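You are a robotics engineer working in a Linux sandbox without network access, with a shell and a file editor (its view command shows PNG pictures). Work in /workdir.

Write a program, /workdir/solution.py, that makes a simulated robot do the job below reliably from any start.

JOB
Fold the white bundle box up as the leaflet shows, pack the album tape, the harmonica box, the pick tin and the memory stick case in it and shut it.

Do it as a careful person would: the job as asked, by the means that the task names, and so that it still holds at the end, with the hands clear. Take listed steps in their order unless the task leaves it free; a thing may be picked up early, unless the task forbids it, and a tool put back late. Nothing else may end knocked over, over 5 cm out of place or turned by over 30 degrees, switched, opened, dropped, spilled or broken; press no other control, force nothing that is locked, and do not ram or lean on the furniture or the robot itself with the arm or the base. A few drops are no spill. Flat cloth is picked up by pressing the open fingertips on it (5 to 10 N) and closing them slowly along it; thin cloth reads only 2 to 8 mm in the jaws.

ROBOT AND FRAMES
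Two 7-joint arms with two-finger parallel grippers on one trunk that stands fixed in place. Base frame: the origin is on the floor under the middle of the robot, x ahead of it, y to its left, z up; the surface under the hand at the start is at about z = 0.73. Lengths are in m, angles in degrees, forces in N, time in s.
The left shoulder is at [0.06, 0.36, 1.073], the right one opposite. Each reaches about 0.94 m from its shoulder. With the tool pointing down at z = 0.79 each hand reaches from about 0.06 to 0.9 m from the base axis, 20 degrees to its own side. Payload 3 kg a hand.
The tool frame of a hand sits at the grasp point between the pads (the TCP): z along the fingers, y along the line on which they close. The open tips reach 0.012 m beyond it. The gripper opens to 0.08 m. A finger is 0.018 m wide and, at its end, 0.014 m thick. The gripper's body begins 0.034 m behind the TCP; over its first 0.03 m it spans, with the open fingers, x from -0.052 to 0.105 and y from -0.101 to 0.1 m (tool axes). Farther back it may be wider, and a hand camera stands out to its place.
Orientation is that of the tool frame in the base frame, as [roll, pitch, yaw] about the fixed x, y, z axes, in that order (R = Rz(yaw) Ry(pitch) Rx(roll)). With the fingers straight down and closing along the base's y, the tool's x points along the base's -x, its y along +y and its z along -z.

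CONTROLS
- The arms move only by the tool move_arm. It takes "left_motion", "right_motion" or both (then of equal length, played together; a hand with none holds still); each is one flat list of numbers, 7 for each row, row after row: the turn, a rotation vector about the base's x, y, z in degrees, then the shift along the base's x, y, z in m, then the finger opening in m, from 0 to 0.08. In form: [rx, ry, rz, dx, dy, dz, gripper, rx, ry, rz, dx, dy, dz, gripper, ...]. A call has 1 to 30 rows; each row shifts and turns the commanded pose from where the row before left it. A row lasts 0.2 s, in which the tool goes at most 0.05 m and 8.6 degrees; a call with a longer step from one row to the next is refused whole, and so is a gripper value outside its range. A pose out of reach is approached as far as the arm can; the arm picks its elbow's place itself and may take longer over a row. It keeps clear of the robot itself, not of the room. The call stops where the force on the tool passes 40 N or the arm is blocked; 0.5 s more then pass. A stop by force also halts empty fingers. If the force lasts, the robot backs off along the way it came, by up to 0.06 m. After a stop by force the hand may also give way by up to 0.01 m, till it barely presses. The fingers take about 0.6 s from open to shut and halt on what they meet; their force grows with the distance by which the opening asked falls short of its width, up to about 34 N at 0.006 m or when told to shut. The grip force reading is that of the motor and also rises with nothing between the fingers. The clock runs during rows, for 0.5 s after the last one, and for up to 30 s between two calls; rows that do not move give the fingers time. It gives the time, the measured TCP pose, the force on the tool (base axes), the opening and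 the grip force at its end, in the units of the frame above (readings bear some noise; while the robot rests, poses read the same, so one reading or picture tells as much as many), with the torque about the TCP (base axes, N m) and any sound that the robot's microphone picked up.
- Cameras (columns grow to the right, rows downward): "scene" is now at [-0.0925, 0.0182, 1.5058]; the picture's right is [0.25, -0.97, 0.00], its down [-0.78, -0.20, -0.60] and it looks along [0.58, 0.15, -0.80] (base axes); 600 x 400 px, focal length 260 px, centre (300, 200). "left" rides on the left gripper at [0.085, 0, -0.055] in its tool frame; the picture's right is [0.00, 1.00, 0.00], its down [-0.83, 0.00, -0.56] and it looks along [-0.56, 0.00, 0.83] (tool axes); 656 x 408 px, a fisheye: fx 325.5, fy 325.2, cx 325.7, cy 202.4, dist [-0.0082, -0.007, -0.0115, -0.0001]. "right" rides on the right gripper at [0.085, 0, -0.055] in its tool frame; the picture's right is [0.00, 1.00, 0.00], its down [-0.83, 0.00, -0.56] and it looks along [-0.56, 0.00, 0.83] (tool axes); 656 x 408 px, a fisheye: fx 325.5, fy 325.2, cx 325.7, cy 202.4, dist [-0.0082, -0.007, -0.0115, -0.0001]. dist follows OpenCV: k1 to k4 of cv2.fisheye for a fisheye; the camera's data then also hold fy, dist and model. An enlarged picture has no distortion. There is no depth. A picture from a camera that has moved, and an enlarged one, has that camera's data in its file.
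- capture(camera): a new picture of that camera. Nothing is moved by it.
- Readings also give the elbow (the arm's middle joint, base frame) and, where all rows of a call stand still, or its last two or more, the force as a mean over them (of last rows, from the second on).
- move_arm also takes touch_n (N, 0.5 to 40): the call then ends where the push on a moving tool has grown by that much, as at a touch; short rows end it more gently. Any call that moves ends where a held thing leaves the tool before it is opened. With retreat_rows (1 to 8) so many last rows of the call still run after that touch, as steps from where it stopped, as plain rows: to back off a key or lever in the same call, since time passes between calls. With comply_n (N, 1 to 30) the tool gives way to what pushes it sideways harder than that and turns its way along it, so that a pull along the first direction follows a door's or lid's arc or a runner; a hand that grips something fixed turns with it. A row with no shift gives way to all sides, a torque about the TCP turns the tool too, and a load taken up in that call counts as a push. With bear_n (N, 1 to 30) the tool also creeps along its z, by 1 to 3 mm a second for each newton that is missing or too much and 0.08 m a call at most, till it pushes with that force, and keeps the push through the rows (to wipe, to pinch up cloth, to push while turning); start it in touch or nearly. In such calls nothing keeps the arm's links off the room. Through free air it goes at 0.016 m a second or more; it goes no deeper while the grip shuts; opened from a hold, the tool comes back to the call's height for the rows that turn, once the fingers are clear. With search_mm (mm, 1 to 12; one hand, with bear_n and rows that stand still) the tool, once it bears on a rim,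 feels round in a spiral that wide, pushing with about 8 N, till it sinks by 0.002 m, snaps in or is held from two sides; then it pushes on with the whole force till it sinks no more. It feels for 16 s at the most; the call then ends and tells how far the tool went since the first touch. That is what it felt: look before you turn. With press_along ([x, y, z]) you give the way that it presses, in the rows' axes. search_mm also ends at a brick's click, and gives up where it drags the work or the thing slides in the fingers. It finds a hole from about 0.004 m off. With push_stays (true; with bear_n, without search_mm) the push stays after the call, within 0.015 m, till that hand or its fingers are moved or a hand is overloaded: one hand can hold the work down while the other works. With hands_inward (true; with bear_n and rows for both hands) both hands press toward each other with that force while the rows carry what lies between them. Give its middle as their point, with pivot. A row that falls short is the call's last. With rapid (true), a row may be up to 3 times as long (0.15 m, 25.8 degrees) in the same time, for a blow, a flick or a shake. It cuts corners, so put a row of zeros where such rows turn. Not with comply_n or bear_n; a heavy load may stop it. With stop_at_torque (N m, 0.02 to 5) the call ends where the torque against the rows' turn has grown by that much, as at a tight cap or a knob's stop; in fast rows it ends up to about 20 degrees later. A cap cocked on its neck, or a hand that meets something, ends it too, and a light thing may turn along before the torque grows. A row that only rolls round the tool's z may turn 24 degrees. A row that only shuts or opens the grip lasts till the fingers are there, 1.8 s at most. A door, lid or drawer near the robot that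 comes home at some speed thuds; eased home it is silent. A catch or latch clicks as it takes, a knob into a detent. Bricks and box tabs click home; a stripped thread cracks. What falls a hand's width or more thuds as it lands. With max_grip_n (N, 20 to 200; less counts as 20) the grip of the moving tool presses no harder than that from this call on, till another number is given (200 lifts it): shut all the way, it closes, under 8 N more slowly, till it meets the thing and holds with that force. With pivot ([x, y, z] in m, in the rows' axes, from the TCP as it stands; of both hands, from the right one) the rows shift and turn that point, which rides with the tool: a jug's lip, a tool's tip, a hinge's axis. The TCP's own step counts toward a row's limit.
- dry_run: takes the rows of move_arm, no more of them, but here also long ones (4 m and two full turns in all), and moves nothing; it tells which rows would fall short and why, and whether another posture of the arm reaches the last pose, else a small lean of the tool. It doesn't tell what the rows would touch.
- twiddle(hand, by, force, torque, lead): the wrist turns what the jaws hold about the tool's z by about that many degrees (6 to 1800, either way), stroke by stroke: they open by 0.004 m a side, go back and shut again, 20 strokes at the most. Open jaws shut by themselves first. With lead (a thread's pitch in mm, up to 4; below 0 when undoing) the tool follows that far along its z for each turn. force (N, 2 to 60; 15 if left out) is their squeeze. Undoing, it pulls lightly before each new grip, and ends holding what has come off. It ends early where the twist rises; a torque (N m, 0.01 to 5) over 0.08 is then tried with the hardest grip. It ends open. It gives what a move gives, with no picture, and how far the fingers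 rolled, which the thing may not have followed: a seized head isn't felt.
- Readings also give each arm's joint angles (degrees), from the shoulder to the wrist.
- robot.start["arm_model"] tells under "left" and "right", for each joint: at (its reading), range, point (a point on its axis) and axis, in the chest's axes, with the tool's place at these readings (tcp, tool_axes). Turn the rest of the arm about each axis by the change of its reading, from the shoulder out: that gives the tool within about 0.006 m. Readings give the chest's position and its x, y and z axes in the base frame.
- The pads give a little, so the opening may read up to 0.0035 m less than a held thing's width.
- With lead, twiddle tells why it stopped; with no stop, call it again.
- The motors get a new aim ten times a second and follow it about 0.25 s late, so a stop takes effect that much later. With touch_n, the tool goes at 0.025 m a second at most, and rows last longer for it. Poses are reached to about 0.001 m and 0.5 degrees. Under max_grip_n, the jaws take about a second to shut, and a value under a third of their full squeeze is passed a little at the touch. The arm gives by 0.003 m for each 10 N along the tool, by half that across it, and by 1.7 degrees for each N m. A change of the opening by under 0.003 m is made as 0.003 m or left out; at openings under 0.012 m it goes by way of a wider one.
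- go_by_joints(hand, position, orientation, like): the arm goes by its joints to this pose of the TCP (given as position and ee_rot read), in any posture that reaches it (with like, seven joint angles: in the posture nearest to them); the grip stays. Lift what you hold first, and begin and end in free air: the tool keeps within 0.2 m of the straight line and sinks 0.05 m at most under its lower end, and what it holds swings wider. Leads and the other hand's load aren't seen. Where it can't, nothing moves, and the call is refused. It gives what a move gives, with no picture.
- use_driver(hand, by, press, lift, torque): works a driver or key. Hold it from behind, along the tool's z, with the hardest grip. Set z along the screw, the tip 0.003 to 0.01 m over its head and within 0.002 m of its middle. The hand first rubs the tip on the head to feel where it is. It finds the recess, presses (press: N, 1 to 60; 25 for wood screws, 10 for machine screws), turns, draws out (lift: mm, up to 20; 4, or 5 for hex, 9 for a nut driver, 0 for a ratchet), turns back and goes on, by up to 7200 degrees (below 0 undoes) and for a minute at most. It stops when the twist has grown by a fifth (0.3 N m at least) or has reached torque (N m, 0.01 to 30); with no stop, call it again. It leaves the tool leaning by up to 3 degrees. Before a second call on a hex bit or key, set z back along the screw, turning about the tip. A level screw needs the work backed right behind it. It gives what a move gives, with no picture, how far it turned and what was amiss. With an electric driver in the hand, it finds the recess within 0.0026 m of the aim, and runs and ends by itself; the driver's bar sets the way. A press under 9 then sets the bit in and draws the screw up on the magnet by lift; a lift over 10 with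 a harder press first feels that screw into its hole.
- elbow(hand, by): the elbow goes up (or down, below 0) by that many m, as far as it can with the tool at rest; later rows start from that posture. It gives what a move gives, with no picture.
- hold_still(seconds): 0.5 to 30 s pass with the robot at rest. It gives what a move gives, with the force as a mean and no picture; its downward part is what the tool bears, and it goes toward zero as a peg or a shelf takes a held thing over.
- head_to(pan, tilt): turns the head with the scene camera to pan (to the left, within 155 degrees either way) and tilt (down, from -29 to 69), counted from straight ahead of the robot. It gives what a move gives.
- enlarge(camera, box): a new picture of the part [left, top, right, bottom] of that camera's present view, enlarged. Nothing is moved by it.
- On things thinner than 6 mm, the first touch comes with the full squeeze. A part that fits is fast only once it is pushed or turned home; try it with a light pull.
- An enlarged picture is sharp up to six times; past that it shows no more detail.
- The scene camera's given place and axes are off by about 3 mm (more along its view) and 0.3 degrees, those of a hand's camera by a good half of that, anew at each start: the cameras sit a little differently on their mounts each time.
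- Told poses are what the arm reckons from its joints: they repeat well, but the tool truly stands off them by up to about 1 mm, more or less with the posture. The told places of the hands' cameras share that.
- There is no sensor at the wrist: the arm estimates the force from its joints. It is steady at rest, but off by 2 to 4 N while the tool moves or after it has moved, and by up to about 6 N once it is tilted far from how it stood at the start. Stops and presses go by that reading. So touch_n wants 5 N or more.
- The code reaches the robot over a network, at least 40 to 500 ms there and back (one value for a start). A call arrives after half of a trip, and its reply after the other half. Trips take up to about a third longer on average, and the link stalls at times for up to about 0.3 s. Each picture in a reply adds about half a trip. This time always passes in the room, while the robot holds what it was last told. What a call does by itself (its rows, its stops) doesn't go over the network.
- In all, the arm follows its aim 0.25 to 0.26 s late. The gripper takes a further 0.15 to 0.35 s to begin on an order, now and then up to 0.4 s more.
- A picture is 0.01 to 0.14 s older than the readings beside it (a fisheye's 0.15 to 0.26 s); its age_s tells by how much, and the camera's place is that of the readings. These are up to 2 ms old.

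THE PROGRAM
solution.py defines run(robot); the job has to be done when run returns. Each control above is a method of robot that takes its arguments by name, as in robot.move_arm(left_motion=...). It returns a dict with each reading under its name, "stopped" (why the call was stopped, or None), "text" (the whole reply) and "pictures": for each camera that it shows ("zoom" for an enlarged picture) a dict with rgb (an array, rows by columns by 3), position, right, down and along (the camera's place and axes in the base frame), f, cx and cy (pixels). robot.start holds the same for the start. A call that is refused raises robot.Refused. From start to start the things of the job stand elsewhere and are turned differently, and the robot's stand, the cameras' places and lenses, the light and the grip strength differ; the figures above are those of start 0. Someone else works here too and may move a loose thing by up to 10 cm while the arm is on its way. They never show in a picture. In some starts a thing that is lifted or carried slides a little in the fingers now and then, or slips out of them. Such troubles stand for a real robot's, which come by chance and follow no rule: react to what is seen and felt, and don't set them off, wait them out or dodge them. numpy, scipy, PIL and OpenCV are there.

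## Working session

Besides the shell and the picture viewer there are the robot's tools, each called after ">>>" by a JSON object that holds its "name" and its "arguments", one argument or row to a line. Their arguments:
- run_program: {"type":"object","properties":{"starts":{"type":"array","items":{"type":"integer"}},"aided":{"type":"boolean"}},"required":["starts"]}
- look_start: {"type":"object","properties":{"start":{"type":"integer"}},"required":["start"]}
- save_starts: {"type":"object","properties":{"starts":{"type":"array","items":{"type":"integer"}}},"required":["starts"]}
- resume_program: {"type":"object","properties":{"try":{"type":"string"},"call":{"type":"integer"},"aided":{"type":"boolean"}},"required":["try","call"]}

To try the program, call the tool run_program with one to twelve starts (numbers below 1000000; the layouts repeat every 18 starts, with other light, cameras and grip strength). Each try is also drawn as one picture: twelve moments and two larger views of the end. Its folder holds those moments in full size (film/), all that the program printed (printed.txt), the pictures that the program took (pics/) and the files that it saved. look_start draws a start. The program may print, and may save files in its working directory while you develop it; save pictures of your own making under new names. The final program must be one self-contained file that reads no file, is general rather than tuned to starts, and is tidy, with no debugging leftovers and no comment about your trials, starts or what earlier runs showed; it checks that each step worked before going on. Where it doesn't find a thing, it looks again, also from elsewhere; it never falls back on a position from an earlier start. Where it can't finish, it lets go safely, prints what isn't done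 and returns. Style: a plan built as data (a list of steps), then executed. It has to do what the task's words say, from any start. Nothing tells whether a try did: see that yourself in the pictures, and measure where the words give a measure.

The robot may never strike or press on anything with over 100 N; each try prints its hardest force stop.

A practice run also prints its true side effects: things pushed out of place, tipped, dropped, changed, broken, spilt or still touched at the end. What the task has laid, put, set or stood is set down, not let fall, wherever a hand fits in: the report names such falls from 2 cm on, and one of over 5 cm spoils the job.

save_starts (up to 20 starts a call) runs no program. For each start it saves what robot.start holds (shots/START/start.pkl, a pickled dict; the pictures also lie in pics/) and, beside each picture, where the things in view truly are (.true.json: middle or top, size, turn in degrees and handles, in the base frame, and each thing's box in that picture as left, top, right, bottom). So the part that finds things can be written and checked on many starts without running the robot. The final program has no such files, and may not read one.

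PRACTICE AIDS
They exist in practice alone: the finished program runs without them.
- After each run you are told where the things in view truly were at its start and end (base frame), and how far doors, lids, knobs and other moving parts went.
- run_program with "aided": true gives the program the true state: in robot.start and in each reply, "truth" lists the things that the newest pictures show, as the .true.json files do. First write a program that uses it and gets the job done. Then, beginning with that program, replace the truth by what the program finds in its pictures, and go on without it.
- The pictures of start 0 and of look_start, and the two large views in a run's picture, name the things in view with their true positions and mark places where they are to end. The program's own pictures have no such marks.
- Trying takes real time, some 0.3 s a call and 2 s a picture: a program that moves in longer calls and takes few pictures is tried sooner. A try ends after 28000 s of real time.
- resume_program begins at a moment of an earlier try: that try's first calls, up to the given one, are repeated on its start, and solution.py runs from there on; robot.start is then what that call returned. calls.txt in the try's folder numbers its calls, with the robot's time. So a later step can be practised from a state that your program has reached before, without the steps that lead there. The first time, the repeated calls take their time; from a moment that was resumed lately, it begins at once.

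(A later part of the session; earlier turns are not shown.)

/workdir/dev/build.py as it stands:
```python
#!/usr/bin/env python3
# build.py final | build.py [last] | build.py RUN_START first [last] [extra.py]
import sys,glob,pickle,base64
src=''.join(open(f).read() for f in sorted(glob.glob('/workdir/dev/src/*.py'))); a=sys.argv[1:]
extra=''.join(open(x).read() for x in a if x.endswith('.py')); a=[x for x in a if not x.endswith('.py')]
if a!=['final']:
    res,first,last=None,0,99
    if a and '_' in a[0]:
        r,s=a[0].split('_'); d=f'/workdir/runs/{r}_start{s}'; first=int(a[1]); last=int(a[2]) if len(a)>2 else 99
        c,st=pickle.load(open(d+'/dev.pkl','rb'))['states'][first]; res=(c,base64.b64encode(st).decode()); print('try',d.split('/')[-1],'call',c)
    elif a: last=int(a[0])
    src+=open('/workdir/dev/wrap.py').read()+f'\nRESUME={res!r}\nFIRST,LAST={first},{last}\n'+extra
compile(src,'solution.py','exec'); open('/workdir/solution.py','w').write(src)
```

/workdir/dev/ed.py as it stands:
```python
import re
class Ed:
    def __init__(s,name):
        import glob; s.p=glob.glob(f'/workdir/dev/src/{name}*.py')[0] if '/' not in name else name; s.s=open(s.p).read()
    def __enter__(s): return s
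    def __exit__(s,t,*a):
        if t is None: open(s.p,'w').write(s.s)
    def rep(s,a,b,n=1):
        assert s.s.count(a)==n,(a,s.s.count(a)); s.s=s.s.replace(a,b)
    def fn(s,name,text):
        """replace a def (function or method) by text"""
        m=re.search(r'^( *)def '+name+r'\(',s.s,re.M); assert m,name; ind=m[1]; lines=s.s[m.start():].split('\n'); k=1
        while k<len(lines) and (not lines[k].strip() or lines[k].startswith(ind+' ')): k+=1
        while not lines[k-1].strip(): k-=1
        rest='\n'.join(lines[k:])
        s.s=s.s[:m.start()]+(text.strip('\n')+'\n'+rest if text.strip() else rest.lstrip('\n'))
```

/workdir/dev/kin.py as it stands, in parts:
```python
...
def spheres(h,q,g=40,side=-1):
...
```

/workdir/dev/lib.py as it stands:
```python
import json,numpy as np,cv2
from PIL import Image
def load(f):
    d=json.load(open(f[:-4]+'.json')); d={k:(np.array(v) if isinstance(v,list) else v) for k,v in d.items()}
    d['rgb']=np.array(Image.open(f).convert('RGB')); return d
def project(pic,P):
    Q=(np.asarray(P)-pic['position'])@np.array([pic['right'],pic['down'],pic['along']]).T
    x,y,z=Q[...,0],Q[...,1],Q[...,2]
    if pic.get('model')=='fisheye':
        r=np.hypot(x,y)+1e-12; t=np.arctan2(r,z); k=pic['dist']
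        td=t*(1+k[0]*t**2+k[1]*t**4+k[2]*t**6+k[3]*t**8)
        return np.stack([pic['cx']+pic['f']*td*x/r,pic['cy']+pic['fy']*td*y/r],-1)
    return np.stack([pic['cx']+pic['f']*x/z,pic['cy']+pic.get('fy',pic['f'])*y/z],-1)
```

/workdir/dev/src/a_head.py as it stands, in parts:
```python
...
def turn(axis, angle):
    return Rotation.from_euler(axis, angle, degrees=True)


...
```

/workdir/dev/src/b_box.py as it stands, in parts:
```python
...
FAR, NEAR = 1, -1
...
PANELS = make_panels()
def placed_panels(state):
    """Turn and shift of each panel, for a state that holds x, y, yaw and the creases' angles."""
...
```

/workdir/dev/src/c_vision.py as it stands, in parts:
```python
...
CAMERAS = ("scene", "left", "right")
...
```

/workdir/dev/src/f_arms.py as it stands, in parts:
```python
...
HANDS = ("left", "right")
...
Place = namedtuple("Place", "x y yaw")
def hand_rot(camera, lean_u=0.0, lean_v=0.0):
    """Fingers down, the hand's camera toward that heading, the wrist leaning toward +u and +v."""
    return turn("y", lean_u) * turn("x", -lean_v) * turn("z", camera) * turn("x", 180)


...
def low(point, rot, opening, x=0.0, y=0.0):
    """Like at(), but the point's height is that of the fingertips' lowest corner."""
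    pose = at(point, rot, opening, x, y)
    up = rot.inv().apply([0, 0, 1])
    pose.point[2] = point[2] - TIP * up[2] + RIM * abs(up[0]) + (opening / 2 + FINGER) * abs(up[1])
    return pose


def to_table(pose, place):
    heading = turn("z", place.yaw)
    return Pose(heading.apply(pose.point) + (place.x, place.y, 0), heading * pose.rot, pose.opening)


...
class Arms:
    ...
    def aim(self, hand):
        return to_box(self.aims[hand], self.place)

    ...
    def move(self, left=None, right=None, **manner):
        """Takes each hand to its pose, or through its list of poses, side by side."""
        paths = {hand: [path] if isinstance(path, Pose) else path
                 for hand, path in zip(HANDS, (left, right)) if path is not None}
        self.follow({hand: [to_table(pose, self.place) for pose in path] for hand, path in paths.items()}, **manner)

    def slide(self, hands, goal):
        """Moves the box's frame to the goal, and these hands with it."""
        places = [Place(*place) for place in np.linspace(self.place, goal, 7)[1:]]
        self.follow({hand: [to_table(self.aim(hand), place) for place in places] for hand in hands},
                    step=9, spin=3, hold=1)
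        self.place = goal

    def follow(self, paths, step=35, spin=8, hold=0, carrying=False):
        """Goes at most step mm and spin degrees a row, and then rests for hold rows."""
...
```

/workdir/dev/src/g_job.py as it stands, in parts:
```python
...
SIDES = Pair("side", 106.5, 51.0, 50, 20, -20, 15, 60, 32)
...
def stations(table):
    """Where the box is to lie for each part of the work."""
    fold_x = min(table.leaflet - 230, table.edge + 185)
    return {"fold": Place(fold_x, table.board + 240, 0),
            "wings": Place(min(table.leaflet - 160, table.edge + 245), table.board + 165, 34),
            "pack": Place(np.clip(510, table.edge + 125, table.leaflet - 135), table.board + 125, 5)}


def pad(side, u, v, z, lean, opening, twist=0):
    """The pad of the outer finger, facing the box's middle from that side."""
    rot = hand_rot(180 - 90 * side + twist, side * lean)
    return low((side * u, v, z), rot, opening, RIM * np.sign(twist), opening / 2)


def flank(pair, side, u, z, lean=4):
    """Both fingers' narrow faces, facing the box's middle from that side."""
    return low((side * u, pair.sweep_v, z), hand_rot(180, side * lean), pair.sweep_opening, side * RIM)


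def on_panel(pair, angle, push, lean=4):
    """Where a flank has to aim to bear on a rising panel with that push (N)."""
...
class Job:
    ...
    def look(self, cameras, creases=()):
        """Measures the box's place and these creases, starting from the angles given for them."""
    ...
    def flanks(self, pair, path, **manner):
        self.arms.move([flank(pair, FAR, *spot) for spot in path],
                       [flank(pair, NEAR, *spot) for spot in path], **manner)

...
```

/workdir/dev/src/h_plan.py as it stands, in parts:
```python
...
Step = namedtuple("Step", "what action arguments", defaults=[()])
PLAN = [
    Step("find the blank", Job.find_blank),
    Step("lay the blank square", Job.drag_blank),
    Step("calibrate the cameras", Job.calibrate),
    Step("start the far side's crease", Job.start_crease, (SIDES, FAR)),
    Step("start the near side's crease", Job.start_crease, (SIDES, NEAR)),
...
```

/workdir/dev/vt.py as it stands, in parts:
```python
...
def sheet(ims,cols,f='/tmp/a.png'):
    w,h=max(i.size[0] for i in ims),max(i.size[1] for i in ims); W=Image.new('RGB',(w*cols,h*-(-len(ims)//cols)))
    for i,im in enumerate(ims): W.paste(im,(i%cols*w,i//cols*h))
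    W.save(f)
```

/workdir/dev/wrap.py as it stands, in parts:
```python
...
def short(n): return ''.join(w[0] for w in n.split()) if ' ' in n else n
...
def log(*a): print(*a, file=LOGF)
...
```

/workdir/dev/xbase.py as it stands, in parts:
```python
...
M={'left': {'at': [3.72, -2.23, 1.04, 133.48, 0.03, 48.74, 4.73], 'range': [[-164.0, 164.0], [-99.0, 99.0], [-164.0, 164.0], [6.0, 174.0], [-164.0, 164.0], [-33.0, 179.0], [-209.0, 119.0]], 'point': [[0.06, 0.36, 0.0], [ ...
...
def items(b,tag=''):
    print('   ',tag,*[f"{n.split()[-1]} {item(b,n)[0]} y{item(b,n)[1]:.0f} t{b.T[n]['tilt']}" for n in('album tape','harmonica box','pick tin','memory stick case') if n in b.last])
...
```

```bash
cd /workdir/dev; export OMP_NUM_THREADS=1; python3 - <<'E'
exec(open('vt.py').read())
fs=sorted(glob.glob('/workdir/runs/079_start4/pics/*.png')); print(fs)
ims=[Image.open(f).convert('RGB') for f in fs[-3:]]+[Image.open(f).convert('RGB') for f in sorted(glob.glob('/workdir/runs/079_start8/pics/061*.png')+glob.glob('/workdir/runs/079_start8/pics/060*.png')+glob.glob('/workdir/runs/079_start8/pics/059*.png'))]
sheet(ims,3)
E
```

```text
['/workdir/runs/079_start4/pics/000_left.png', '/workdir/runs/079_start4/pics/000_right.png', '/workdir/runs/079_start4/pics/000_scene.png', '/workdir/runs/079_start4/pics/003_scene.png', '/workdir/runs/079_start4/pics/004_left.png', '/workdir/runs/079_start4/pics/005_right.png', '/workdir/runs/079_start4/pics/010_scene.png', '/workdir/runs/079_start4/pics/011_left.png', '/workdir/runs/079_start4/pics/012_right.png']
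```

View /tmp/a.png

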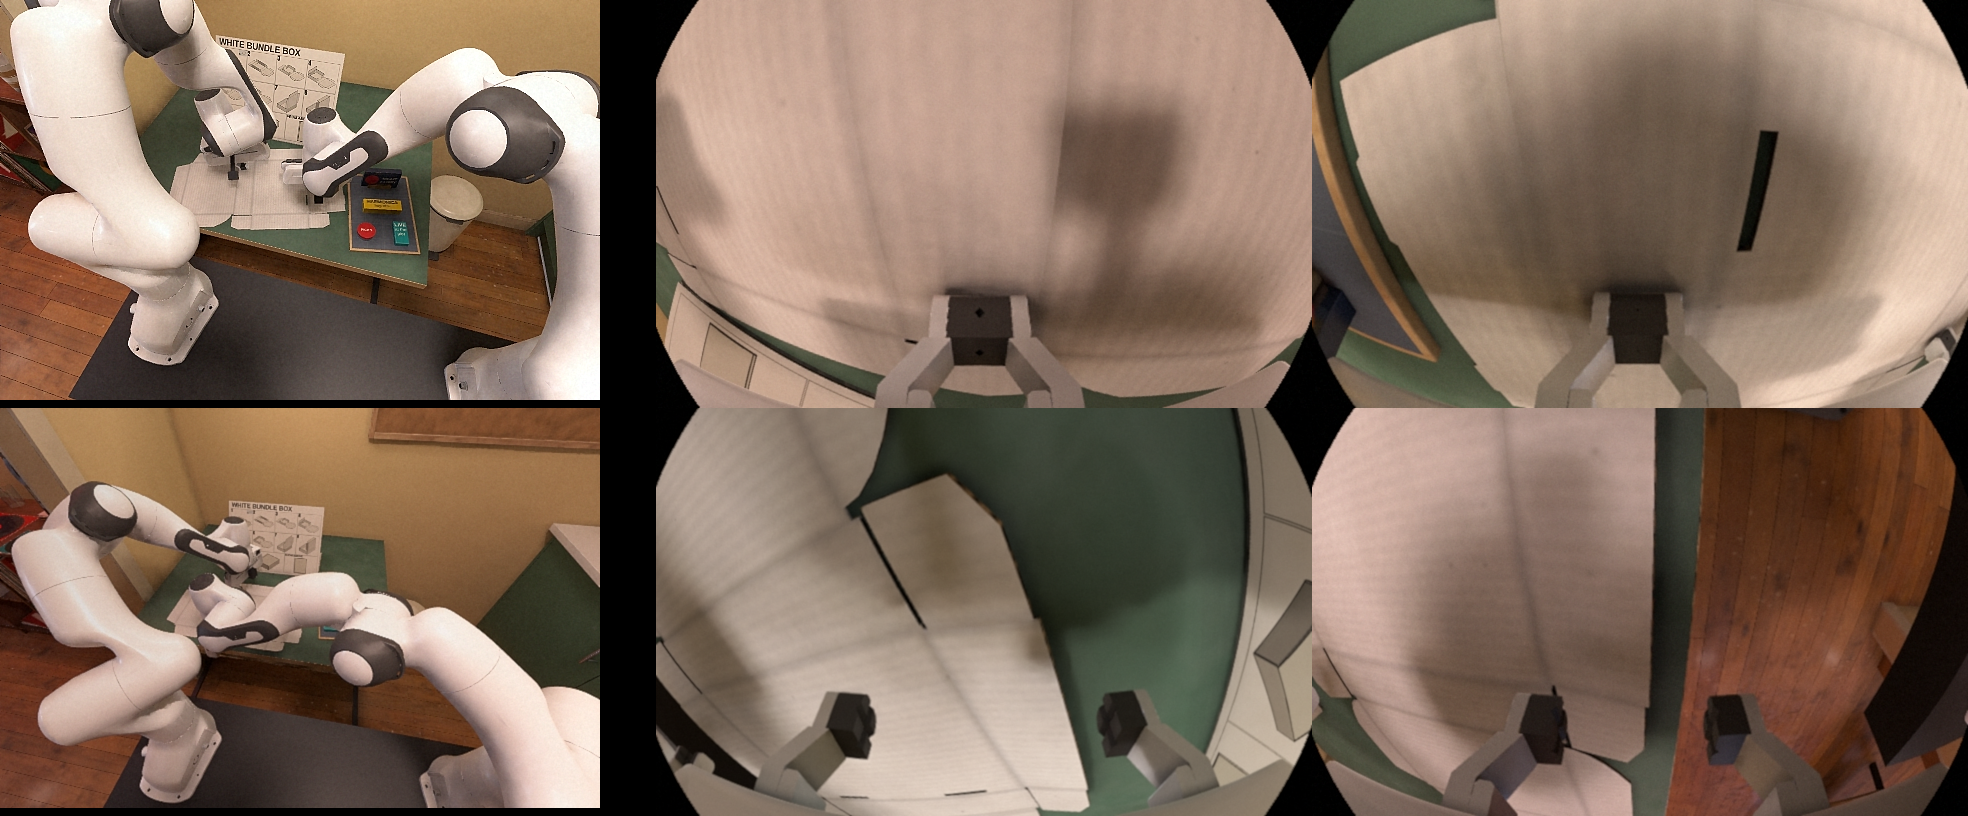

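```bash
cd /workdir/dev; export OMP_NUM_THREADS=1; python3 - <<'E'
import pickle,numpy as np,kin as K
np.set_printoptions(precision=1,suppress=True,linewidth=200)
d=pickle.load(open('../runs/079_start4/dev.pkl','rb'))
print(K.M['left']['range'])
for c,r in d['joints']:
    ql,qr=np.array(r['left_joint angles']),np.array(r['right_joint angles'])
    print(c,ql,qr,np.array(r['left_position'])*1000,K.gap(K.spheres('left',ql,0),K.spheres('right',qr,0)),r['left_moment'])
st=pickle.loads(d['states'][1][1]); print(st['stations'],st['box'])
L=pickle.load(open('layouts.pkl','rb')); print(L[4][0],L[4][1],{k:(v['centre'],v['yaw'],v['size']) for k,v in L[4][2].items() if 'leaf' in k})
E
cat ../runs/079_start4/printed.txt | cut -c1-400; sed -n 150,153p xbase.py; sed -n 117,122p xbase.py; sed -n 104,114p xbase.py
```

```text
[[-164.0, 164.0], [-99.0, 99.0], [-164.0, 164.0], [6.0, 174.0], [-164.0, 164.0], [-33.0, 179.0], [-209.0, 119.0]]
1 [ -0.5   2.   -0.5 151.4  22.7  25.3  -4.1] [ 31.1  30.7  19.  108.5 -14.2  42.9  40.7] [492.5 364.4 874.7] (69, 'body', 'body') [0.03, -0.3, -0.05]
5 [ -6.5  24.1   8.6 145.8  40.6   9.3 -21.5] [ 34.7  44.3  14.2 105.5 -18.8  32.3  43.6] [492.1 365.1 756. ] (70, 'body', 'body') [-0.05, -0.31, 0.04]
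6 [ -7.5  26.1   9.7 145.1  41.5   7.8 -22.6] [ 35.1  45.7  13.8 104.7 -19.   31.8  43.7] [491.7 365.6 746.4] (70, 'body', 'body') [-0.13, -0.21, 0.15]
7 [ -7.6  25.8   9.4 145.4  40.8   8.  -23.4] [ 35.9  45.4  13.3 105.1 -18.7  31.4  45.7] [490.9 367.5 747.4] (69, 'body', 'body') [-0.12, -0.28, -0.01]
{'fold': (np.float64(402.0), np.float64(280.0), 0), 'wings': (np.float64(472.0), np.float64(205.0), 34), 'pack': (np.float64(497.0), np.float64(165.0), 5)} {'x': np.float64(463.5362555981957), 'y': np.float64(223.76480403975452), 'yaw': np.float64(17.312691478081902), ('scene', 'right'): np.float64(0.7318826218390666), ('scene', 'down'): np.float64(-0.12439049901511456), ('scene', 'along'): np.float64(0.14120898115426644), ('scene', 'pitch'): np.float64(-0.1982020568521624), ('scene', 'pan'): np.float64(-0.1724200922639449), ('scene', 'roll'): np.float64(-0.23051094164576397), ('left', 'right'): np.float64(0.28026016522813063), ('left', 'down'): np.float64(-0.645347879001988), ('left', 'along'): np.float64(0.4730194556342419), ('left', 'pitch'): np.float64(-0.0012211074826339462), ('left', 'pan'): np.float64(0.032110553725551494), ('left', 'roll'): np.float64(0.034029163123975185), ('right', 'right'): np.float64(-0.09691692444921421), ('right', 'down'): np.float64(-0.31957858799264616), ('right', 'along'): np.float64(1.6955804930773868), ('right', 'pitch'): np.float64(-0.016763048849803515), ('right', 'pan'): np.float64(0.05567471729449055), ('right', 'roll'): np.float64(0.09816657058728202)}
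(np.float64(256.0), np.float64(700.0), np.float64(632.0), np.float64(40.0)) [np.float64(463.4739143766251), np.float64(223.8626950895218), np.float64(17.31246742184291)] {'box leaflet': ([0.741, 0.329, 0.863], -90.0, [0.42, 0.193, 0.265])}
0 0 
FAILED in 1 lay the blank square Trouble('stopped in row 3 (left hand): the force on the tool passed its limit at 40 N')
err 2.7 -8.5 yaw 17.2/17
def sweep(th,N,d=9):
    if th<=95: return (106.5+51*cd(th)+1.5*sd(th)-N/2.1,1.5+51*sd(th)-1.5*cd(th)-d)
    return (106.5+42*cd(th)+(1.5-N/2.3)*sd(th),1.5+42*sd(th)-(1.5-N/2.8)*cd(th))
def press(b,h,u,v,R,P,g=80,up=90):
def xf(s,u,z,t=4,g=80,v=15):
    """x face of hand on side s (+1 far, -1 near) at distance u from the middle"""
    return tip((s*u,v,z),down(180,(90-90*s,t)),90+90*s,g)
def both(b,pts,**kw):
    return b.go(left=[xf(1,*p) for p in pts],right=[xf(-1,*p) for p in pts],**kw)
CAM={1:270,-1:270}
def carry(b,x,y):
    b.go(left=[far(0,150)],right=[((-170,-200,220),down(270),50),near(-8,150)])
    b.go(left=[far(-8,150),far(-8,10)],right=[near(-8,150),near(-8,10)])
    b.go(left=[far(-8,-1)],right=[near(-8,-1)],v=2,hold=1); b.show('down')
    b.go(left=[far(2,-1)],right=[near(2,-1)],v=2,hold=1); b.show('clamp')
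    b.O[:2]=(x,y); y0=b.T['white bundle box']['yaw']; O0=np.array(b.T['white bundle box']['centre'])*1000
    L=[];Rr=[];b.B=rot('z',0)
    for k in np.linspace(0,1,9)[1:]:
        Q=rot('z',y0*(1-k)); o=np.r_[(O0-b.O)[:2]*(1-k),0]
        for W,(p,R,g) in((L,far(2,-1)),(Rr,near(2,-1))): W.append((o+Q.apply(p),Q*R,g))
    b.go(left=L,right=Rr,v=6,hold=1); b.show('carried'); state(b,'',('left',))
```

View /workdir/runs/079_start4/film/09_13s.png

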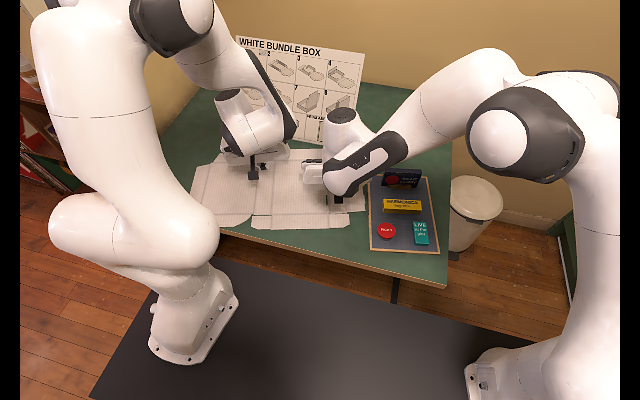

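```bash
cd /workdir/dev; export OMP_NUM_THREADS=1; python3 - <<'E'
exec(open('vt.py').read())
for n in PANELS:
    if n=='floor': continue
    r,s=placed_panels({'x':0,'y':0,'yaw':0,n:30})[n]; print(n,(PANELS[n].marks@r.T+s)[:,2].mean().round(1),end='; ')
E
cat > /tmp/x.py <<'E'
def drag_blank(self):
    def fingers(z):
        return low((70, 125, z), hand_rot(180, 0, 10), 0), low((-20, -105, z), hand_rot(180), 0)
    self.arms.move(*fingers(130)); self.look(CAMERAS)
    self.arms.move(*fingers(12))
    self.arms.move(*fingers(-1.5), step=4)
    a=self.arms
    for p in np.linspace(a.place, self.stations['fold'], 19)[1:8]:
        P=Place(*p); a.follow({h:[to_table(a.aim(h),P)] for h in HANDS}) if 0 else None
        poses={h:[to_table(a.aim(h),P)] for h in HANDS}; a.place=P; a.follow(poses,step=9,spin=3); log(a.reading['left_joint angles'],a.reading['left_moment'])
PLAN[1]=Step('drag',drag_blank)
E
./build.py 1 /tmp/x.py
```

```text
front -11.2; top -0.3; inner -10.7; back -11.2; lid -39.2; flap -8.7; far side -11.2; far back ear -12.6; far front ear -12.6; far wing -7.6; near side -11.2; near back ear -12.6; near front ear -12.6; near wing -7.6; 
```

>>> {"name": "run_program", "arguments": {
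  "starts": [4],
  "aided": true
}}

```text
start 4: the program ran to its end; ended at 17 s after 13 calls; force stops 0; side effects: bundle front is still touched; bundle back is still touched; picture: runs/080_start4/film.png
truly, at the start (base frame, m): white bundle box middle [0.462, 0.224, 0.731], turned 17.0 degrees; album tape middle [0.536, -0.065, 0.773], turned -78.0 degrees; white bundle box inside top [0.461, 0.226, 0.733], turned 17.0 degrees; harmonica box middle [0.448, -0.083, 0.751], turned -78.0 degrees; pick tin middle [0.354, -0.051, 0.748], turned -78.0 degrees; memory stick case middle [0.373, -0.144, 0.747], turned -78.0 degrees; white bundle box right back ear middle [0.554, 0.37, 0.731], turned to 0.0 degrees (shut 90.0, open 0.0); white bundle box right side middle [0.588, 0.264, 0.731], turned to 0.0 degrees (shut 90.0, open 0.0); box leaflet middle [0.741, 0.329, 0.863], turned -90.0 degrees; white bundle box back wall middle [0.428, 0.331, 0.731], turned to -0.0 degrees (shut 90.0, open 0.0); white bundle box right lid wing middle [0.511, 0.473, 0.731], turned to 0.0 degrees (shut 90.0, open 0.0); white bundle box lid middle [0.396, 0.433, 0.731], turned to 0.0 degrees (shut 90.0, open 0.0); white bundle box right front ear middle [0.621, 0.156, 0.731], turned to -0.0 degrees (shut 90.0, open 0.0); white bundle box front wall middle [0.495, 0.117, 0.731], turned to -0.0 degrees (shut 90.0, open 0.0); white bundle box left back ear middle [0.302, 0.291, 0.731], turned to 0.0 degrees (shut 90.0, open 0.0); white bundle box wall top middle [0.504, 0.089, 0.731], turned to -0.0 degrees (shut 90.0, open 0.0)
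truly, at the end (base frame, m): white bundle box middle [0.443, 0.245, 0.732], turned 12.0 degrees; album tape middle [0.536, -0.065, 0.773], turned -78.0 degrees; white bundle box inside top [0.443, 0.246, 0.733], turned 12.0 degrees; harmonica box middle [0.448, -0.083, 0.751], turned -78.0 degrees; pick tin middle [0.354, -0.051, 0.748], turned -78.0 degrees; memory stick case middle [0.373, -0.144, 0.747], turned -78.0 degrees; white bundle box front wall middle [0.467, 0.135, 0.731], turned to 0.0 degrees (shut 90.0, open 0.0); white bundle box wall top middle [0.473, 0.107, 0.731], turned to 0.2 degrees (shut 90.0, open 0.0); white bundle box right back ear middle [0.549, 0.382, 0.732], turned to 0.0 degrees (shut 90.0, open 0.0); white bundle box inner wall middle [0.479, 0.079, 0.732], turned to -0.0 degrees (shut 90.0, open 0.0); white bundle box back wall middle [0.419, 0.354, 0.732], turned to -0.1 degrees (shut 90.0, open 0.0); white bundle box right lid wing middle [0.515, 0.488, 0.732], turned to 0.1 degrees (shut 90.0, open 0.0); white bundle box left front ear middle [0.338, 0.107, 0.732], turned to 0.1 degrees (shut 90.0, open 0.0); white bundle box lid middle [0.397, 0.459, 0.731], turned to 0.1 degrees (shut 90.0, open 0.0); white bundle box right side middle [0.573, 0.273, 0.732], turned to 0.0 degrees (shut 90.0, open 0.0); white bundle box left side middle [0.314, 0.216, 0.732], turned to 0.0 degrees (shut 90.0, open 0.0)
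truly, parts that move: white bundle box right back ear turns from 90 (shut) to 0 (open) degrees: 0 at the start, 0 to 0 on the way, 0 at the end; white bundle box right side turns from 90 (shut) to 0 (open) degrees: 0 at the start, 0 to 0 on the way, 0 at the end; white bundle box back wall turns from 90 (shut) to 0 (open) degrees: -0 at the start, -0.1 to -0 on the way, -0.1 at the end; white bundle box right lid wing turns from 90 (shut) to 0 (open) degrees: 0 at the start, 0 to 0.1 on the way, 0.1 at the end; white bundle box lid turns from 90 (shut) to 0 (open) degrees: 0 at the start, 0 to 0.1 on the way, 0.1 at the end; white bundle box right front ear turns from 90 (shut) to 0 (open) degrees: -0 at the start, -0 to -0 on the way, 0 at the end; white bundle box front wall turns from 90 (shut) to 0 (open) degrees: -0 at the start, -0 to -0 on the way, 0 at the end; white bundle box left back ear turns from 90 (shut) to 0 (open) degrees: 0 at the start, 0 to 0 on the way, 0 at the end
0 0 
1 17 err 1.0 -0.6 yaw 17.2/17
```

```bash
cd /workdir; cut -c1-260 runs/080_start4/log.txt | tail -18
```

```text
   1 move t5.5 l p[ 69.4 127.3 144.7] f[-0.3  0.7 -0.7] g0.0 r p[ -20.2 -104.8  142. ] f[-0.7  2.  -1. ] g0.0 
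   LOOK 4 err 1.0 -0.6 yaw 17.2/17
   5 move t9.0 l p[ 69.1 127.3  26. ] f[-1.4  1.  -0.4] g0.0 r p[ -19.8 -105.7   24. ] f[0.5 2.2 0.4] g0.0 
   6 move t10.6 l p[ 69.4 127.3  16.3] f[-3.6 -0.2  9.7] g0.0 r p[ -19.3 -105.6   14.9] f[-6.  -2.  11.9] g0.0 
   7 move t11.5 l p[ 70.2 126.4  16.3] f[-1.5 -1.5  8.5] g0.0 r p[ -16.3 -107.4   15.1] f[ 1.4 -3.5 10. ] g0.0 
[-7.6, 26.1, 9.5, 145.1, 41.1, 7.9, -23.6] [0.13, -0.08, 0.11]
   8 move t12.4 l p[ 70.5 126.   16.3] f[-1.5 -2.8  6.9] g0.0 r p[ -16.8 -106.5   15.2] f[ 1.  -3.1 10.1] g0.0 
[-7.5, 26.0, 8.9, 145.1, 40.1, 8.6, -24.1] [0.25, -0.11, 0.07]
   9 move t13.4 l p[ 70.5 126.2  16.4] f[-0.5 -2.5  7.4] g0.0 r p[ -16.5 -106.5   15.2] f[ 4.2 -4.1  9.1] g0.0 
[-9.2, 26.0, 10.0, 145.3, 40.5, 8.4, -26.1] [0.24, -0.08, 0.05]
   10 move t14.3 l p[ 70.7 126.6  16. ] f[-0.4 -3.9  6.7] g0.0 r p[ -17.3 -106.3   15.1] f[ 3.6 -3.2  9.2] g0.0 
[-9.1, 25.9, 9.6, 145.4, 39.8, 8.6, -26.6] [0.24, -0.07, -0.02]
   11 move t15.3 l p[ 70.5 126.7  16.3] f[ 0.1 -2.7  7.1] g0.0 r p[ -16.8 -106.3   15.2] f[ 4.6 -2.2  9.3] g0.0 
[-9.1, 25.7, 9.1, 145.5, 39.0, 9.1, -27.1] [0.17, -0.08, -0.01]
   12 move t16.3 l p[ 70.9 126.6  16.2] f[-0.5 -2.5  6.8] g0.0 r p[ -16.9 -106.1   15.1] f[ 3.4 -4.7 12.3] g0.0 
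[-9.6, 25.7, 9.2, 145.7, 38.7, 9.0, -28.1] [0.15, -0.14, -0.03]
   13 move t17.3 l p[ 70.5 126.8  15.7] f[-0.6 -2.8  5.6] g0.0 r p[ -16.5 -105.8   15.1] f[ 4.1 -3.3  9.4] g0.0 
[-9.9, 25.7, 9.2, 145.8, 38.2, 8.9, -29.1] [0.26, -0.31, -0.1]
```

```bash
cd /workdir/dev; export OMP_NUM_THREADS=1; python3 - <<'E'
from ed import Ed
with Ed('b_') as e:
    e.rep("cv2.Rodrigues(-panel.axis *","cv2.Rodrigues(panel.axis *")
E
cat > /tmp/x.py <<'E'
def drag_blank(self):
    def fingers(z):
        return low((70, 125, z), hand_rot(180, 0, 10), 0), low((-20, -105, z), hand_rot(180), 0)
    self.arms.move(*fingers(130)); self.look(CAMERAS)
    a=self.arms
    for k in range(3):
      self.arms.move(*fingers(12))
      self.arms.move(*fingers(-1.5), step=4)
      try:
        a.slide(HANDS,self.stations['fold']); log(a.reading['left_joint angles']); break
      except Trouble as e:
        log(a.reading['text']); self.arms.move(*fingers(130)); self.look(CAMERAS)
PLAN[1]=Step('drag',drag_blank)
E
./build.py 1 /tmp/x.py
```

```text
(no output)
```

>>> {"name": "run_program", "arguments": {
  "starts": [4],
  "aided": true
}}

```text
start 4: the program ran to its end; ended at 15 s after 7 calls; force stops 0; side effects: bundle is still touched; bundle front is still touched; bundle back is still touched; bundle lid is still touched; picture: runs/081_start4/film.png
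truly, at the start (base frame, m): white bundle box middle [0.462, 0.224, 0.731], turned 17.0 degrees; album tape middle [0.536, -0.065, 0.773], turned -78.0 degrees; white bundle box inside top [0.461, 0.226, 0.733], turned 17.0 degrees; harmonica box middle [0.448, -0.083, 0.751], turned -78.0 degrees; pick tin middle [0.354, -0.051, 0.748], turned -78.0 degrees; memory stick case middle [0.373, -0.144, 0.747], turned -78.0 degrees; white bundle box right back ear middle [0.554, 0.37, 0.731], turned to 0.0 degrees (shut 90.0, open 0.0); white bundle box right side middle [0.588, 0.264, 0.731], turned to 0.0 degrees (shut 90.0, open 0.0); box leaflet middle [0.741, 0.329, 0.863], turned -90.0 degrees; white bundle box back wall middle [0.428, 0.331, 0.731], turned to -0.0 degrees (shut 90.0, open 0.0); white bundle box right lid wing middle [0.511, 0.473, 0.731], turned to 0.0 degrees (shut 90.0, open 0.0); white bundle box lid middle [0.396, 0.433, 0.731], turned to 0.0 degrees (shut 90.0, open 0.0); white bundle box right front ear middle [0.621, 0.156, 0.731], turned to -0.0 degrees (shut 90.0, open 0.0); white bundle box front wall middle [0.495, 0.117, 0.731], turned to -0.0 degrees (shut 90.0, open 0.0); white bundle box left back ear middle [0.302, 0.291, 0.731], turned to 0.0 degrees (shut 90.0, open 0.0); white bundle box wall top middle [0.504, 0.089, 0.731], turned to -0.0 degrees (shut 90.0, open 0.0)
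truly, at the end (base frame, m): white bundle box middle [0.411, 0.275, 0.732], turned 4.0 degrees; album tape middle [0.536, -0.065, 0.773], turned -78.0 degrees; white bundle box inside top [0.411, 0.277, 0.733], turned 4.0 degrees; harmonica box middle [0.448, -0.083, 0.751], turned -78.0 degrees; pick tin middle [0.354, -0.051, 0.748], turned -78.0 degrees; memory stick case middle [0.373, -0.144, 0.747], turned -78.0 degrees; white bundle box front wall middle [0.419, 0.163, 0.731], turned to 0.0 degrees (shut 90.0, open 0.0); white bundle box wall top middle [0.421, 0.134, 0.732], turned to 0.3 degrees (shut 90.0, open 0.0); white bundle box right back ear middle [0.535, 0.396, 0.732], turned to 0.0 degrees (shut 90.0, open 0.0); white bundle box back wall middle [0.403, 0.387, 0.732], turned to -0.1 degrees (shut 90.0, open 0.0); white bundle box inner wall middle [0.423, 0.106, 0.732], turned to 0.0 degrees (shut 90.0, open 0.0); white bundle box left front ear middle [0.287, 0.154, 0.732], turned to 0.1 degrees (shut 90.0, open 0.0); white bundle box right lid wing middle [0.517, 0.506, 0.732], turned to 0.7 degrees (shut 90.0, open 0.0); white bundle box lid middle [0.395, 0.494, 0.731], turned to 0.1 degrees (shut 90.0, open 0.0); white bundle box left side middle [0.279, 0.266, 0.732], turned to 0.1 degrees (shut 90.0, open 0.0); white bundle box right side middle [0.543, 0.285, 0.732], turned to 0.1 degrees (shut 90.0, open 0.0)
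truly, parts that move: white bundle box right back ear turns from 90 (shut) to 0 (open) degrees: 0 at the start, 0 to 0 on the way, 0 at the end; white bundle box right side turns from 90 (shut) to 0 (open) degrees: 0 at the start, 0 to 0.1 on the way, 0.1 at the end; white bundle box back wall turns from 90 (shut) to 0 (open) degrees: -0 at the start, -0.1 to -0 on the way, -0.1 at the end; white bundle box right lid wing turns from 90 (shut) to 0 (open) degrees: 0 at the start, 0 to 0.7 on the way, 0.7 at the end; white bundle box lid turns from 90 (shut) to 0 (open) degrees: 0 at the start, 0 to 0.1 on the way, 0.1 at the end; white bundle box right front ear turns from 90 (shut) to 0 (open) degrees: -0 at the start, -0 to -0 on the way, 0 at the end; white bundle box front wall turns from 90 (shut) to 0 (open) degrees: -0 at the start, -0 to -0 on the way, 0 at the end; white bundle box left back ear turns from 90 (shut) to 0 (open) degrees: 0 at the start, 0 to 0 on the way, 0 at the end
0 0 
1 15 err 1.1 -0.6 yaw 17.2/17
```

```bash
cd /workdir; cut -c1-400 runs/081_start4/log.txt | tail -40
```

```text
== 0 find the blank (call 0)
== 1 drag (call 0)
   1 move t5.3 l p[ 69.5 127.4 144.4] f[-0.3  0.1  0.2] g0.0 r p[ -19.7 -105.3  141.9] f[-0.2  1.4 -0.3] g0.0 
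   LOOK 4 err 1.1 -0.6 yaw 17.2/17
   5 move t8.7 l p[ 68.9 126.4  27.3] f[-0.4  1.1 -0.7] g0.0 r p[ -19.4 -105.1   25. ] f[ 0.1 -0.3  0.1] g0.0 
   6 move t10.2 l p[ 69.7 126.8  16.5] f[-1.9 -0.9  8.9] g0.0 r p[ -19.1 -105.3   15. ] f[-2.1 -1.7 12.1] g0.0 
   7 move t14.6 l p[ 62.3 171.7  16.1] f[ 0.4 -3.3  8.8] g0.0 r p[-90.3 -23.3  15.2] f[ 1.6 -5.6 10.9] g0.0 
[-14.3, 24.7, 9.2, 147.2, 33.1, 10.9, -38.5]
```

```bash
cd /workdir/dev; export OMP_NUM_THREADS=1; python3 - <<'E'
from ed import Ed
with Ed('g_') as e:
    e.rep("low((70, 125, z), hand_rot(180, 0, 10), 0)","low((70, 160, z), hand_rot(180, 0, 10), 0)")
E
cat > /tmp/peek.py <<'E'
def peek(self, names, cams=('left','right')):
    spy=self.robot; spy.fresh=set()
    for c in cams: spy.capture(camera=c)
    b=spy.T['white bundle box']; e=turn('z',-self.arms.place.yaw).apply([1000*b['centre'][0]-self.arms.place.x,1000*b['centre'][1]-self.arms.place.y,1000*b['centre'][2]-730])
    log('   PEEK',e,b['yaw'],b['tilt'],{short(n):(round(spy.T[n]['now']) if n in spy.fresh else None) for n in names})
E
cat > /tmp/x.py <<'E'
def raise_sides(self):
    self.arms.move(pad(FAR, 165, 50, 60, 3.5, 76), pad(NEAR, 185, 50, 40, 8, 60))
    self.arms.move(flank(SIDES, FAR, 165, 60), flank(SIDES, NEAR, 185, 40, 8))
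    self.flanks(SIDES, [(170, 15)])
    self.flanks(SIDES, [(165, 3), (152, 3)], step=4); peek(self,('far side','near side'))
    for bend in ((22,16),(28, 15), (34,13),(40, 12), (55, 9), (70, 7, 6), (90, 6, 10)):
        self.flanks(SIDES, [on_panel(SIDES, *bend)], step=4); peek(self,('far side','near side'))
PLAN[5]=Step('sides',raise_sides)
E
./build.py 079_8 5 5 /tmp/peek.py /tmp/x.py
```

```text
try 079_start8 call 51
```

>>> {"name": "resume_program", "arguments": {
  "try": "079_start8",
  "call": 51,
  "aided": true
}}

```text
start 8: the program ran to its end; ended at 83 s after 27 calls; force stops 0; side effects: bundle right side is still touched; bundle left side is still touched; picture: runs/082_start8/film.png
truly, at the start (base frame, m): white bundle box middle [0.561, 0.267, 0.731], turned -2.0 degrees; album tape middle [0.572, -0.175, 0.773], turned -173.0 degrees; white bundle box inside top [0.562, 0.269, 0.733], turned -2.0 degrees; harmonica box middle [0.561, -0.085, 0.751], turned -173.0 degrees; pick tin middle [0.599, 0.005, 0.748], turned -173.0 degrees; memory stick case middle [0.505, -0.007, 0.747], turned -173.0 degrees; bundle goods board middle [0.56, -0.08, 0.742], turned -173.0 degrees; white bundle box front wall middle [0.558, 0.155, 0.731], turned to -0.0 degrees (shut 90.0, open 0.0); white bundle box wall top middle [0.557, 0.126, 0.731], turned to -0.0 degrees (shut 90.0, open 0.0); white bundle box left side middle [0.429, 0.271, 0.731], turned to 0.0 degrees (shut 90.0, open 0.0); white bundle box back wall middle [0.565, 0.379, 0.731], turned to -0.0 degrees (shut 90.0, open 0.0); white bundle box right side middle [0.694, 0.263, 0.731], turned to 0.0 degrees (shut 90.0, open 0.0); white bundle box inner wall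 middle [0.556, 0.097, 0.731], turned to -0.0 degrees (shut 90.0, open 0.0); white bundle box left front ear middle [0.426, 0.158, 0.731], turned to -0.0 degrees (shut 90.0, open 0.0); white bundle box right front ear middle [0.69, 0.15, 0.731], turned to -0.0 degrees (shut 90.0, open 0.0); white bundle box left back ear middle [0.433, 0.383, 0.731], turned to 0.0 degrees (shut 90.0, open 0.0)
truly, at the end (base frame, m): white bundle box middle [0.55, 0.305, 0.736], turned -1.0 degrees; album tape middle [0.572, -0.175, 0.773], turned -173.0 degrees; white bundle box inside top [0.55, 0.307, 0.738], turned -1.0 degrees; harmonica box middle [0.561, -0.085, 0.751], turned -173.0 degrees; pick tin middle [0.599, 0.005, 0.748], turned -173.0 degrees; memory stick case middle [0.505, -0.007, 0.747], turned -173.0 degrees; white bundle box left side middle [0.429, 0.307, 0.762], turned to 52.8 degrees (shut 90.0, open 0.0); white bundle box right side middle [0.644, 0.304, 0.754], turned to 121.6 degrees (shut 90.0, open 0.0); white bundle box right back ear middle [0.646, 0.416, 0.754], turned to 0.0 degrees (shut 90.0, open 0.0); white bundle box left back ear middle [0.431, 0.418, 0.762], turned to 0.1 degrees (shut 90.0, open 0.0); white bundle box left front ear middle [0.428, 0.194, 0.762], turned to 0.0 degrees (shut 90.0, open 0.0); white bundle box right front ear middle [0.643, 0.191, 0.754], turned to 0.1 degrees (shut 90.0, open 0.0); white bundle box back wall middle [0.552, 0.417, 0.736], turned to 0.5 degrees (shut 90.0, open 0.0); white bundle box front wall middle [0.549, 0.193, 0.736], turned to 0.2 degrees (shut 90.0, open 0.0); white bundle box wall top middle [0.549, 0.164, 0.736], turned to 0.2 degrees (shut 90.0, open 0.0); white bundle box inner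 wall middle [0.548, 0.136, 0.737], turned to 0.0 degrees (shut 90.0, open 0.0)
truly, parts that move: white bundle box front wall turns from 90 (shut) to 0 (open) degrees: -0 at the start, -0 to 0.2 on the way, 0.2 at the end; white bundle box wall top turns from 90 (shut) to 0 (open) degrees: -0 at the start, -0 to 0.3 on the way, 0.2 at the end; white bundle box left side turns from 90 (shut) to 0 (open) degrees: 0 at the start, 0 to 57.1 on the way, 52.8 at the end; white bundle box back wall turns from 90 (shut) to 0 (open) degrees: -0 at the start, -0.1 to 0.5 on the way, 0.5 at the end; white bundle box right side turns from 90 (shut) to 0 (open) degrees: 0 at the start, 0 to 121.6 on the way, 121.6 at the end; white bundle box inner wall turns from 90 (shut) to 0 (open) degrees: -0 at the start, -0 to -0 on the way, 0 at the end; white bundle box left front ear turns from 90 (shut) to 0 (open) degrees: -0 at the start, -0 to -0 on the way, 0 at the end; white bundle box right front ear turns from 90 (shut) to 0 (open) degrees: -0 at the start, -0 to 0.1 on the way, 0.1 at the end
5 83
```

```bash
cd /workdir; cut -c1-200 runs/082_start8/log.txt | tail -40
```

```text
== 5 sides (call 51)
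   52 move t67.2 l p[127.4  50.3  74.7] f[ 0.6 -0.4 -0.7] g75.9 r p[-157.5   49.2   55.6] f[ 1.  -0.8 -1. ] g59.8 
   53 move t70.2 l p[174.9  15.2  72.6] f[ 0.  -0.5  0.6] g59.8 r p[-195.8   13.9   51.7] f[ 2.  -0.9 -0.4] g59.8 
   54 move t71.3 l p[179.7  14.9  28. ] f[ 0.6 -0.2  1.2] g59.8 r p[-180.5   13.6   24.8] f[ 1.9 -1.4 -1.9] g59.8 
   55 move t73.4 l p[164.5  15.4  17.1] f[ 7.6 -1.4  1.2] g60.0 r p[-165.5   14.8   13.7] f[-6.7 -1.5  0.6] g59.8 
   PEEK [0.  1.7 1. ] -1.0 0 {'fs': 17, 'ns': 12}
   58 move t74.8 l p[160.8  15.9  26.7] f[13.5 -0.2  2.5] g60.0 r p[-163.4   15.4   20.2] f[-10.6  -2.2   0.7] g59.8 
   PEEK [0.  2.7 1. ] -1.0 0 {'fs': 29, 'ns': 19}
   61 move t75.9 l p[158.7  15.6  31.1] f[11.9  0.2  3.4] g60.0 r p[-161.5   15.4   25.5] f[-12.5  -2.9   0.3] g59.8 
   PEEK [0.  2.7 1. ] -1.0 0 {'fs': 34, 'ns': 26}
   64 move t77.0 l p[156.9  16.2  34.5] f[9.2 0.7 1.6] g60.0 r p[-158.6   14.8   29.2] f[-8.3 -1.5 -1.5] g59.8 
   PEEK [1.  1.7 1. ] -1.0 0 {'fs': 39, 'ns': 30}
   67 move t78.2 l p[153.4  15.7  38.8] f[7.7 0.3 1.3] g60.0 r p[-155.8   14.7   34. ] f[-8.4 -0.7 -2.5] g59.8 
   PEEK [1.  1.7 1. ] -1.0 0 {'fs': 45, 'ns': 37}
   70 move t79.7 l p[144.5  15.2  47.4] f[ 6.9 -2.   1.4] g60.0 r p[-145.9   14.4   43.1] f[-5.  -0.6  0.1] g59.8 
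   PEEK [3.  1.7 2. ] -1.0 0 {'fs': 61, 'ns': 51}
   73 move t81.3 l p[133.5  15.5  53.2] f[4.2 0.5 0.7] g59.8 r p[-134.7   14.8   49.9] f[-3.2 -2.3 -1.3] g59.8 
   PEEK [9.  1.7 3. ] -1.0 1 {'fs': 83, 'ns': 57}
   76 move t83.0 l p[117.3  14.9  57.9] f[2.7 0.1 3.4] g59.8 r p[-118.3   14.1   54.3] f[-3.  -1.9 -0.8] g60.0 
   PEEK [27.   1.9  6. ] -1.0 3 {'fs': 122, 'ns': 53}
```

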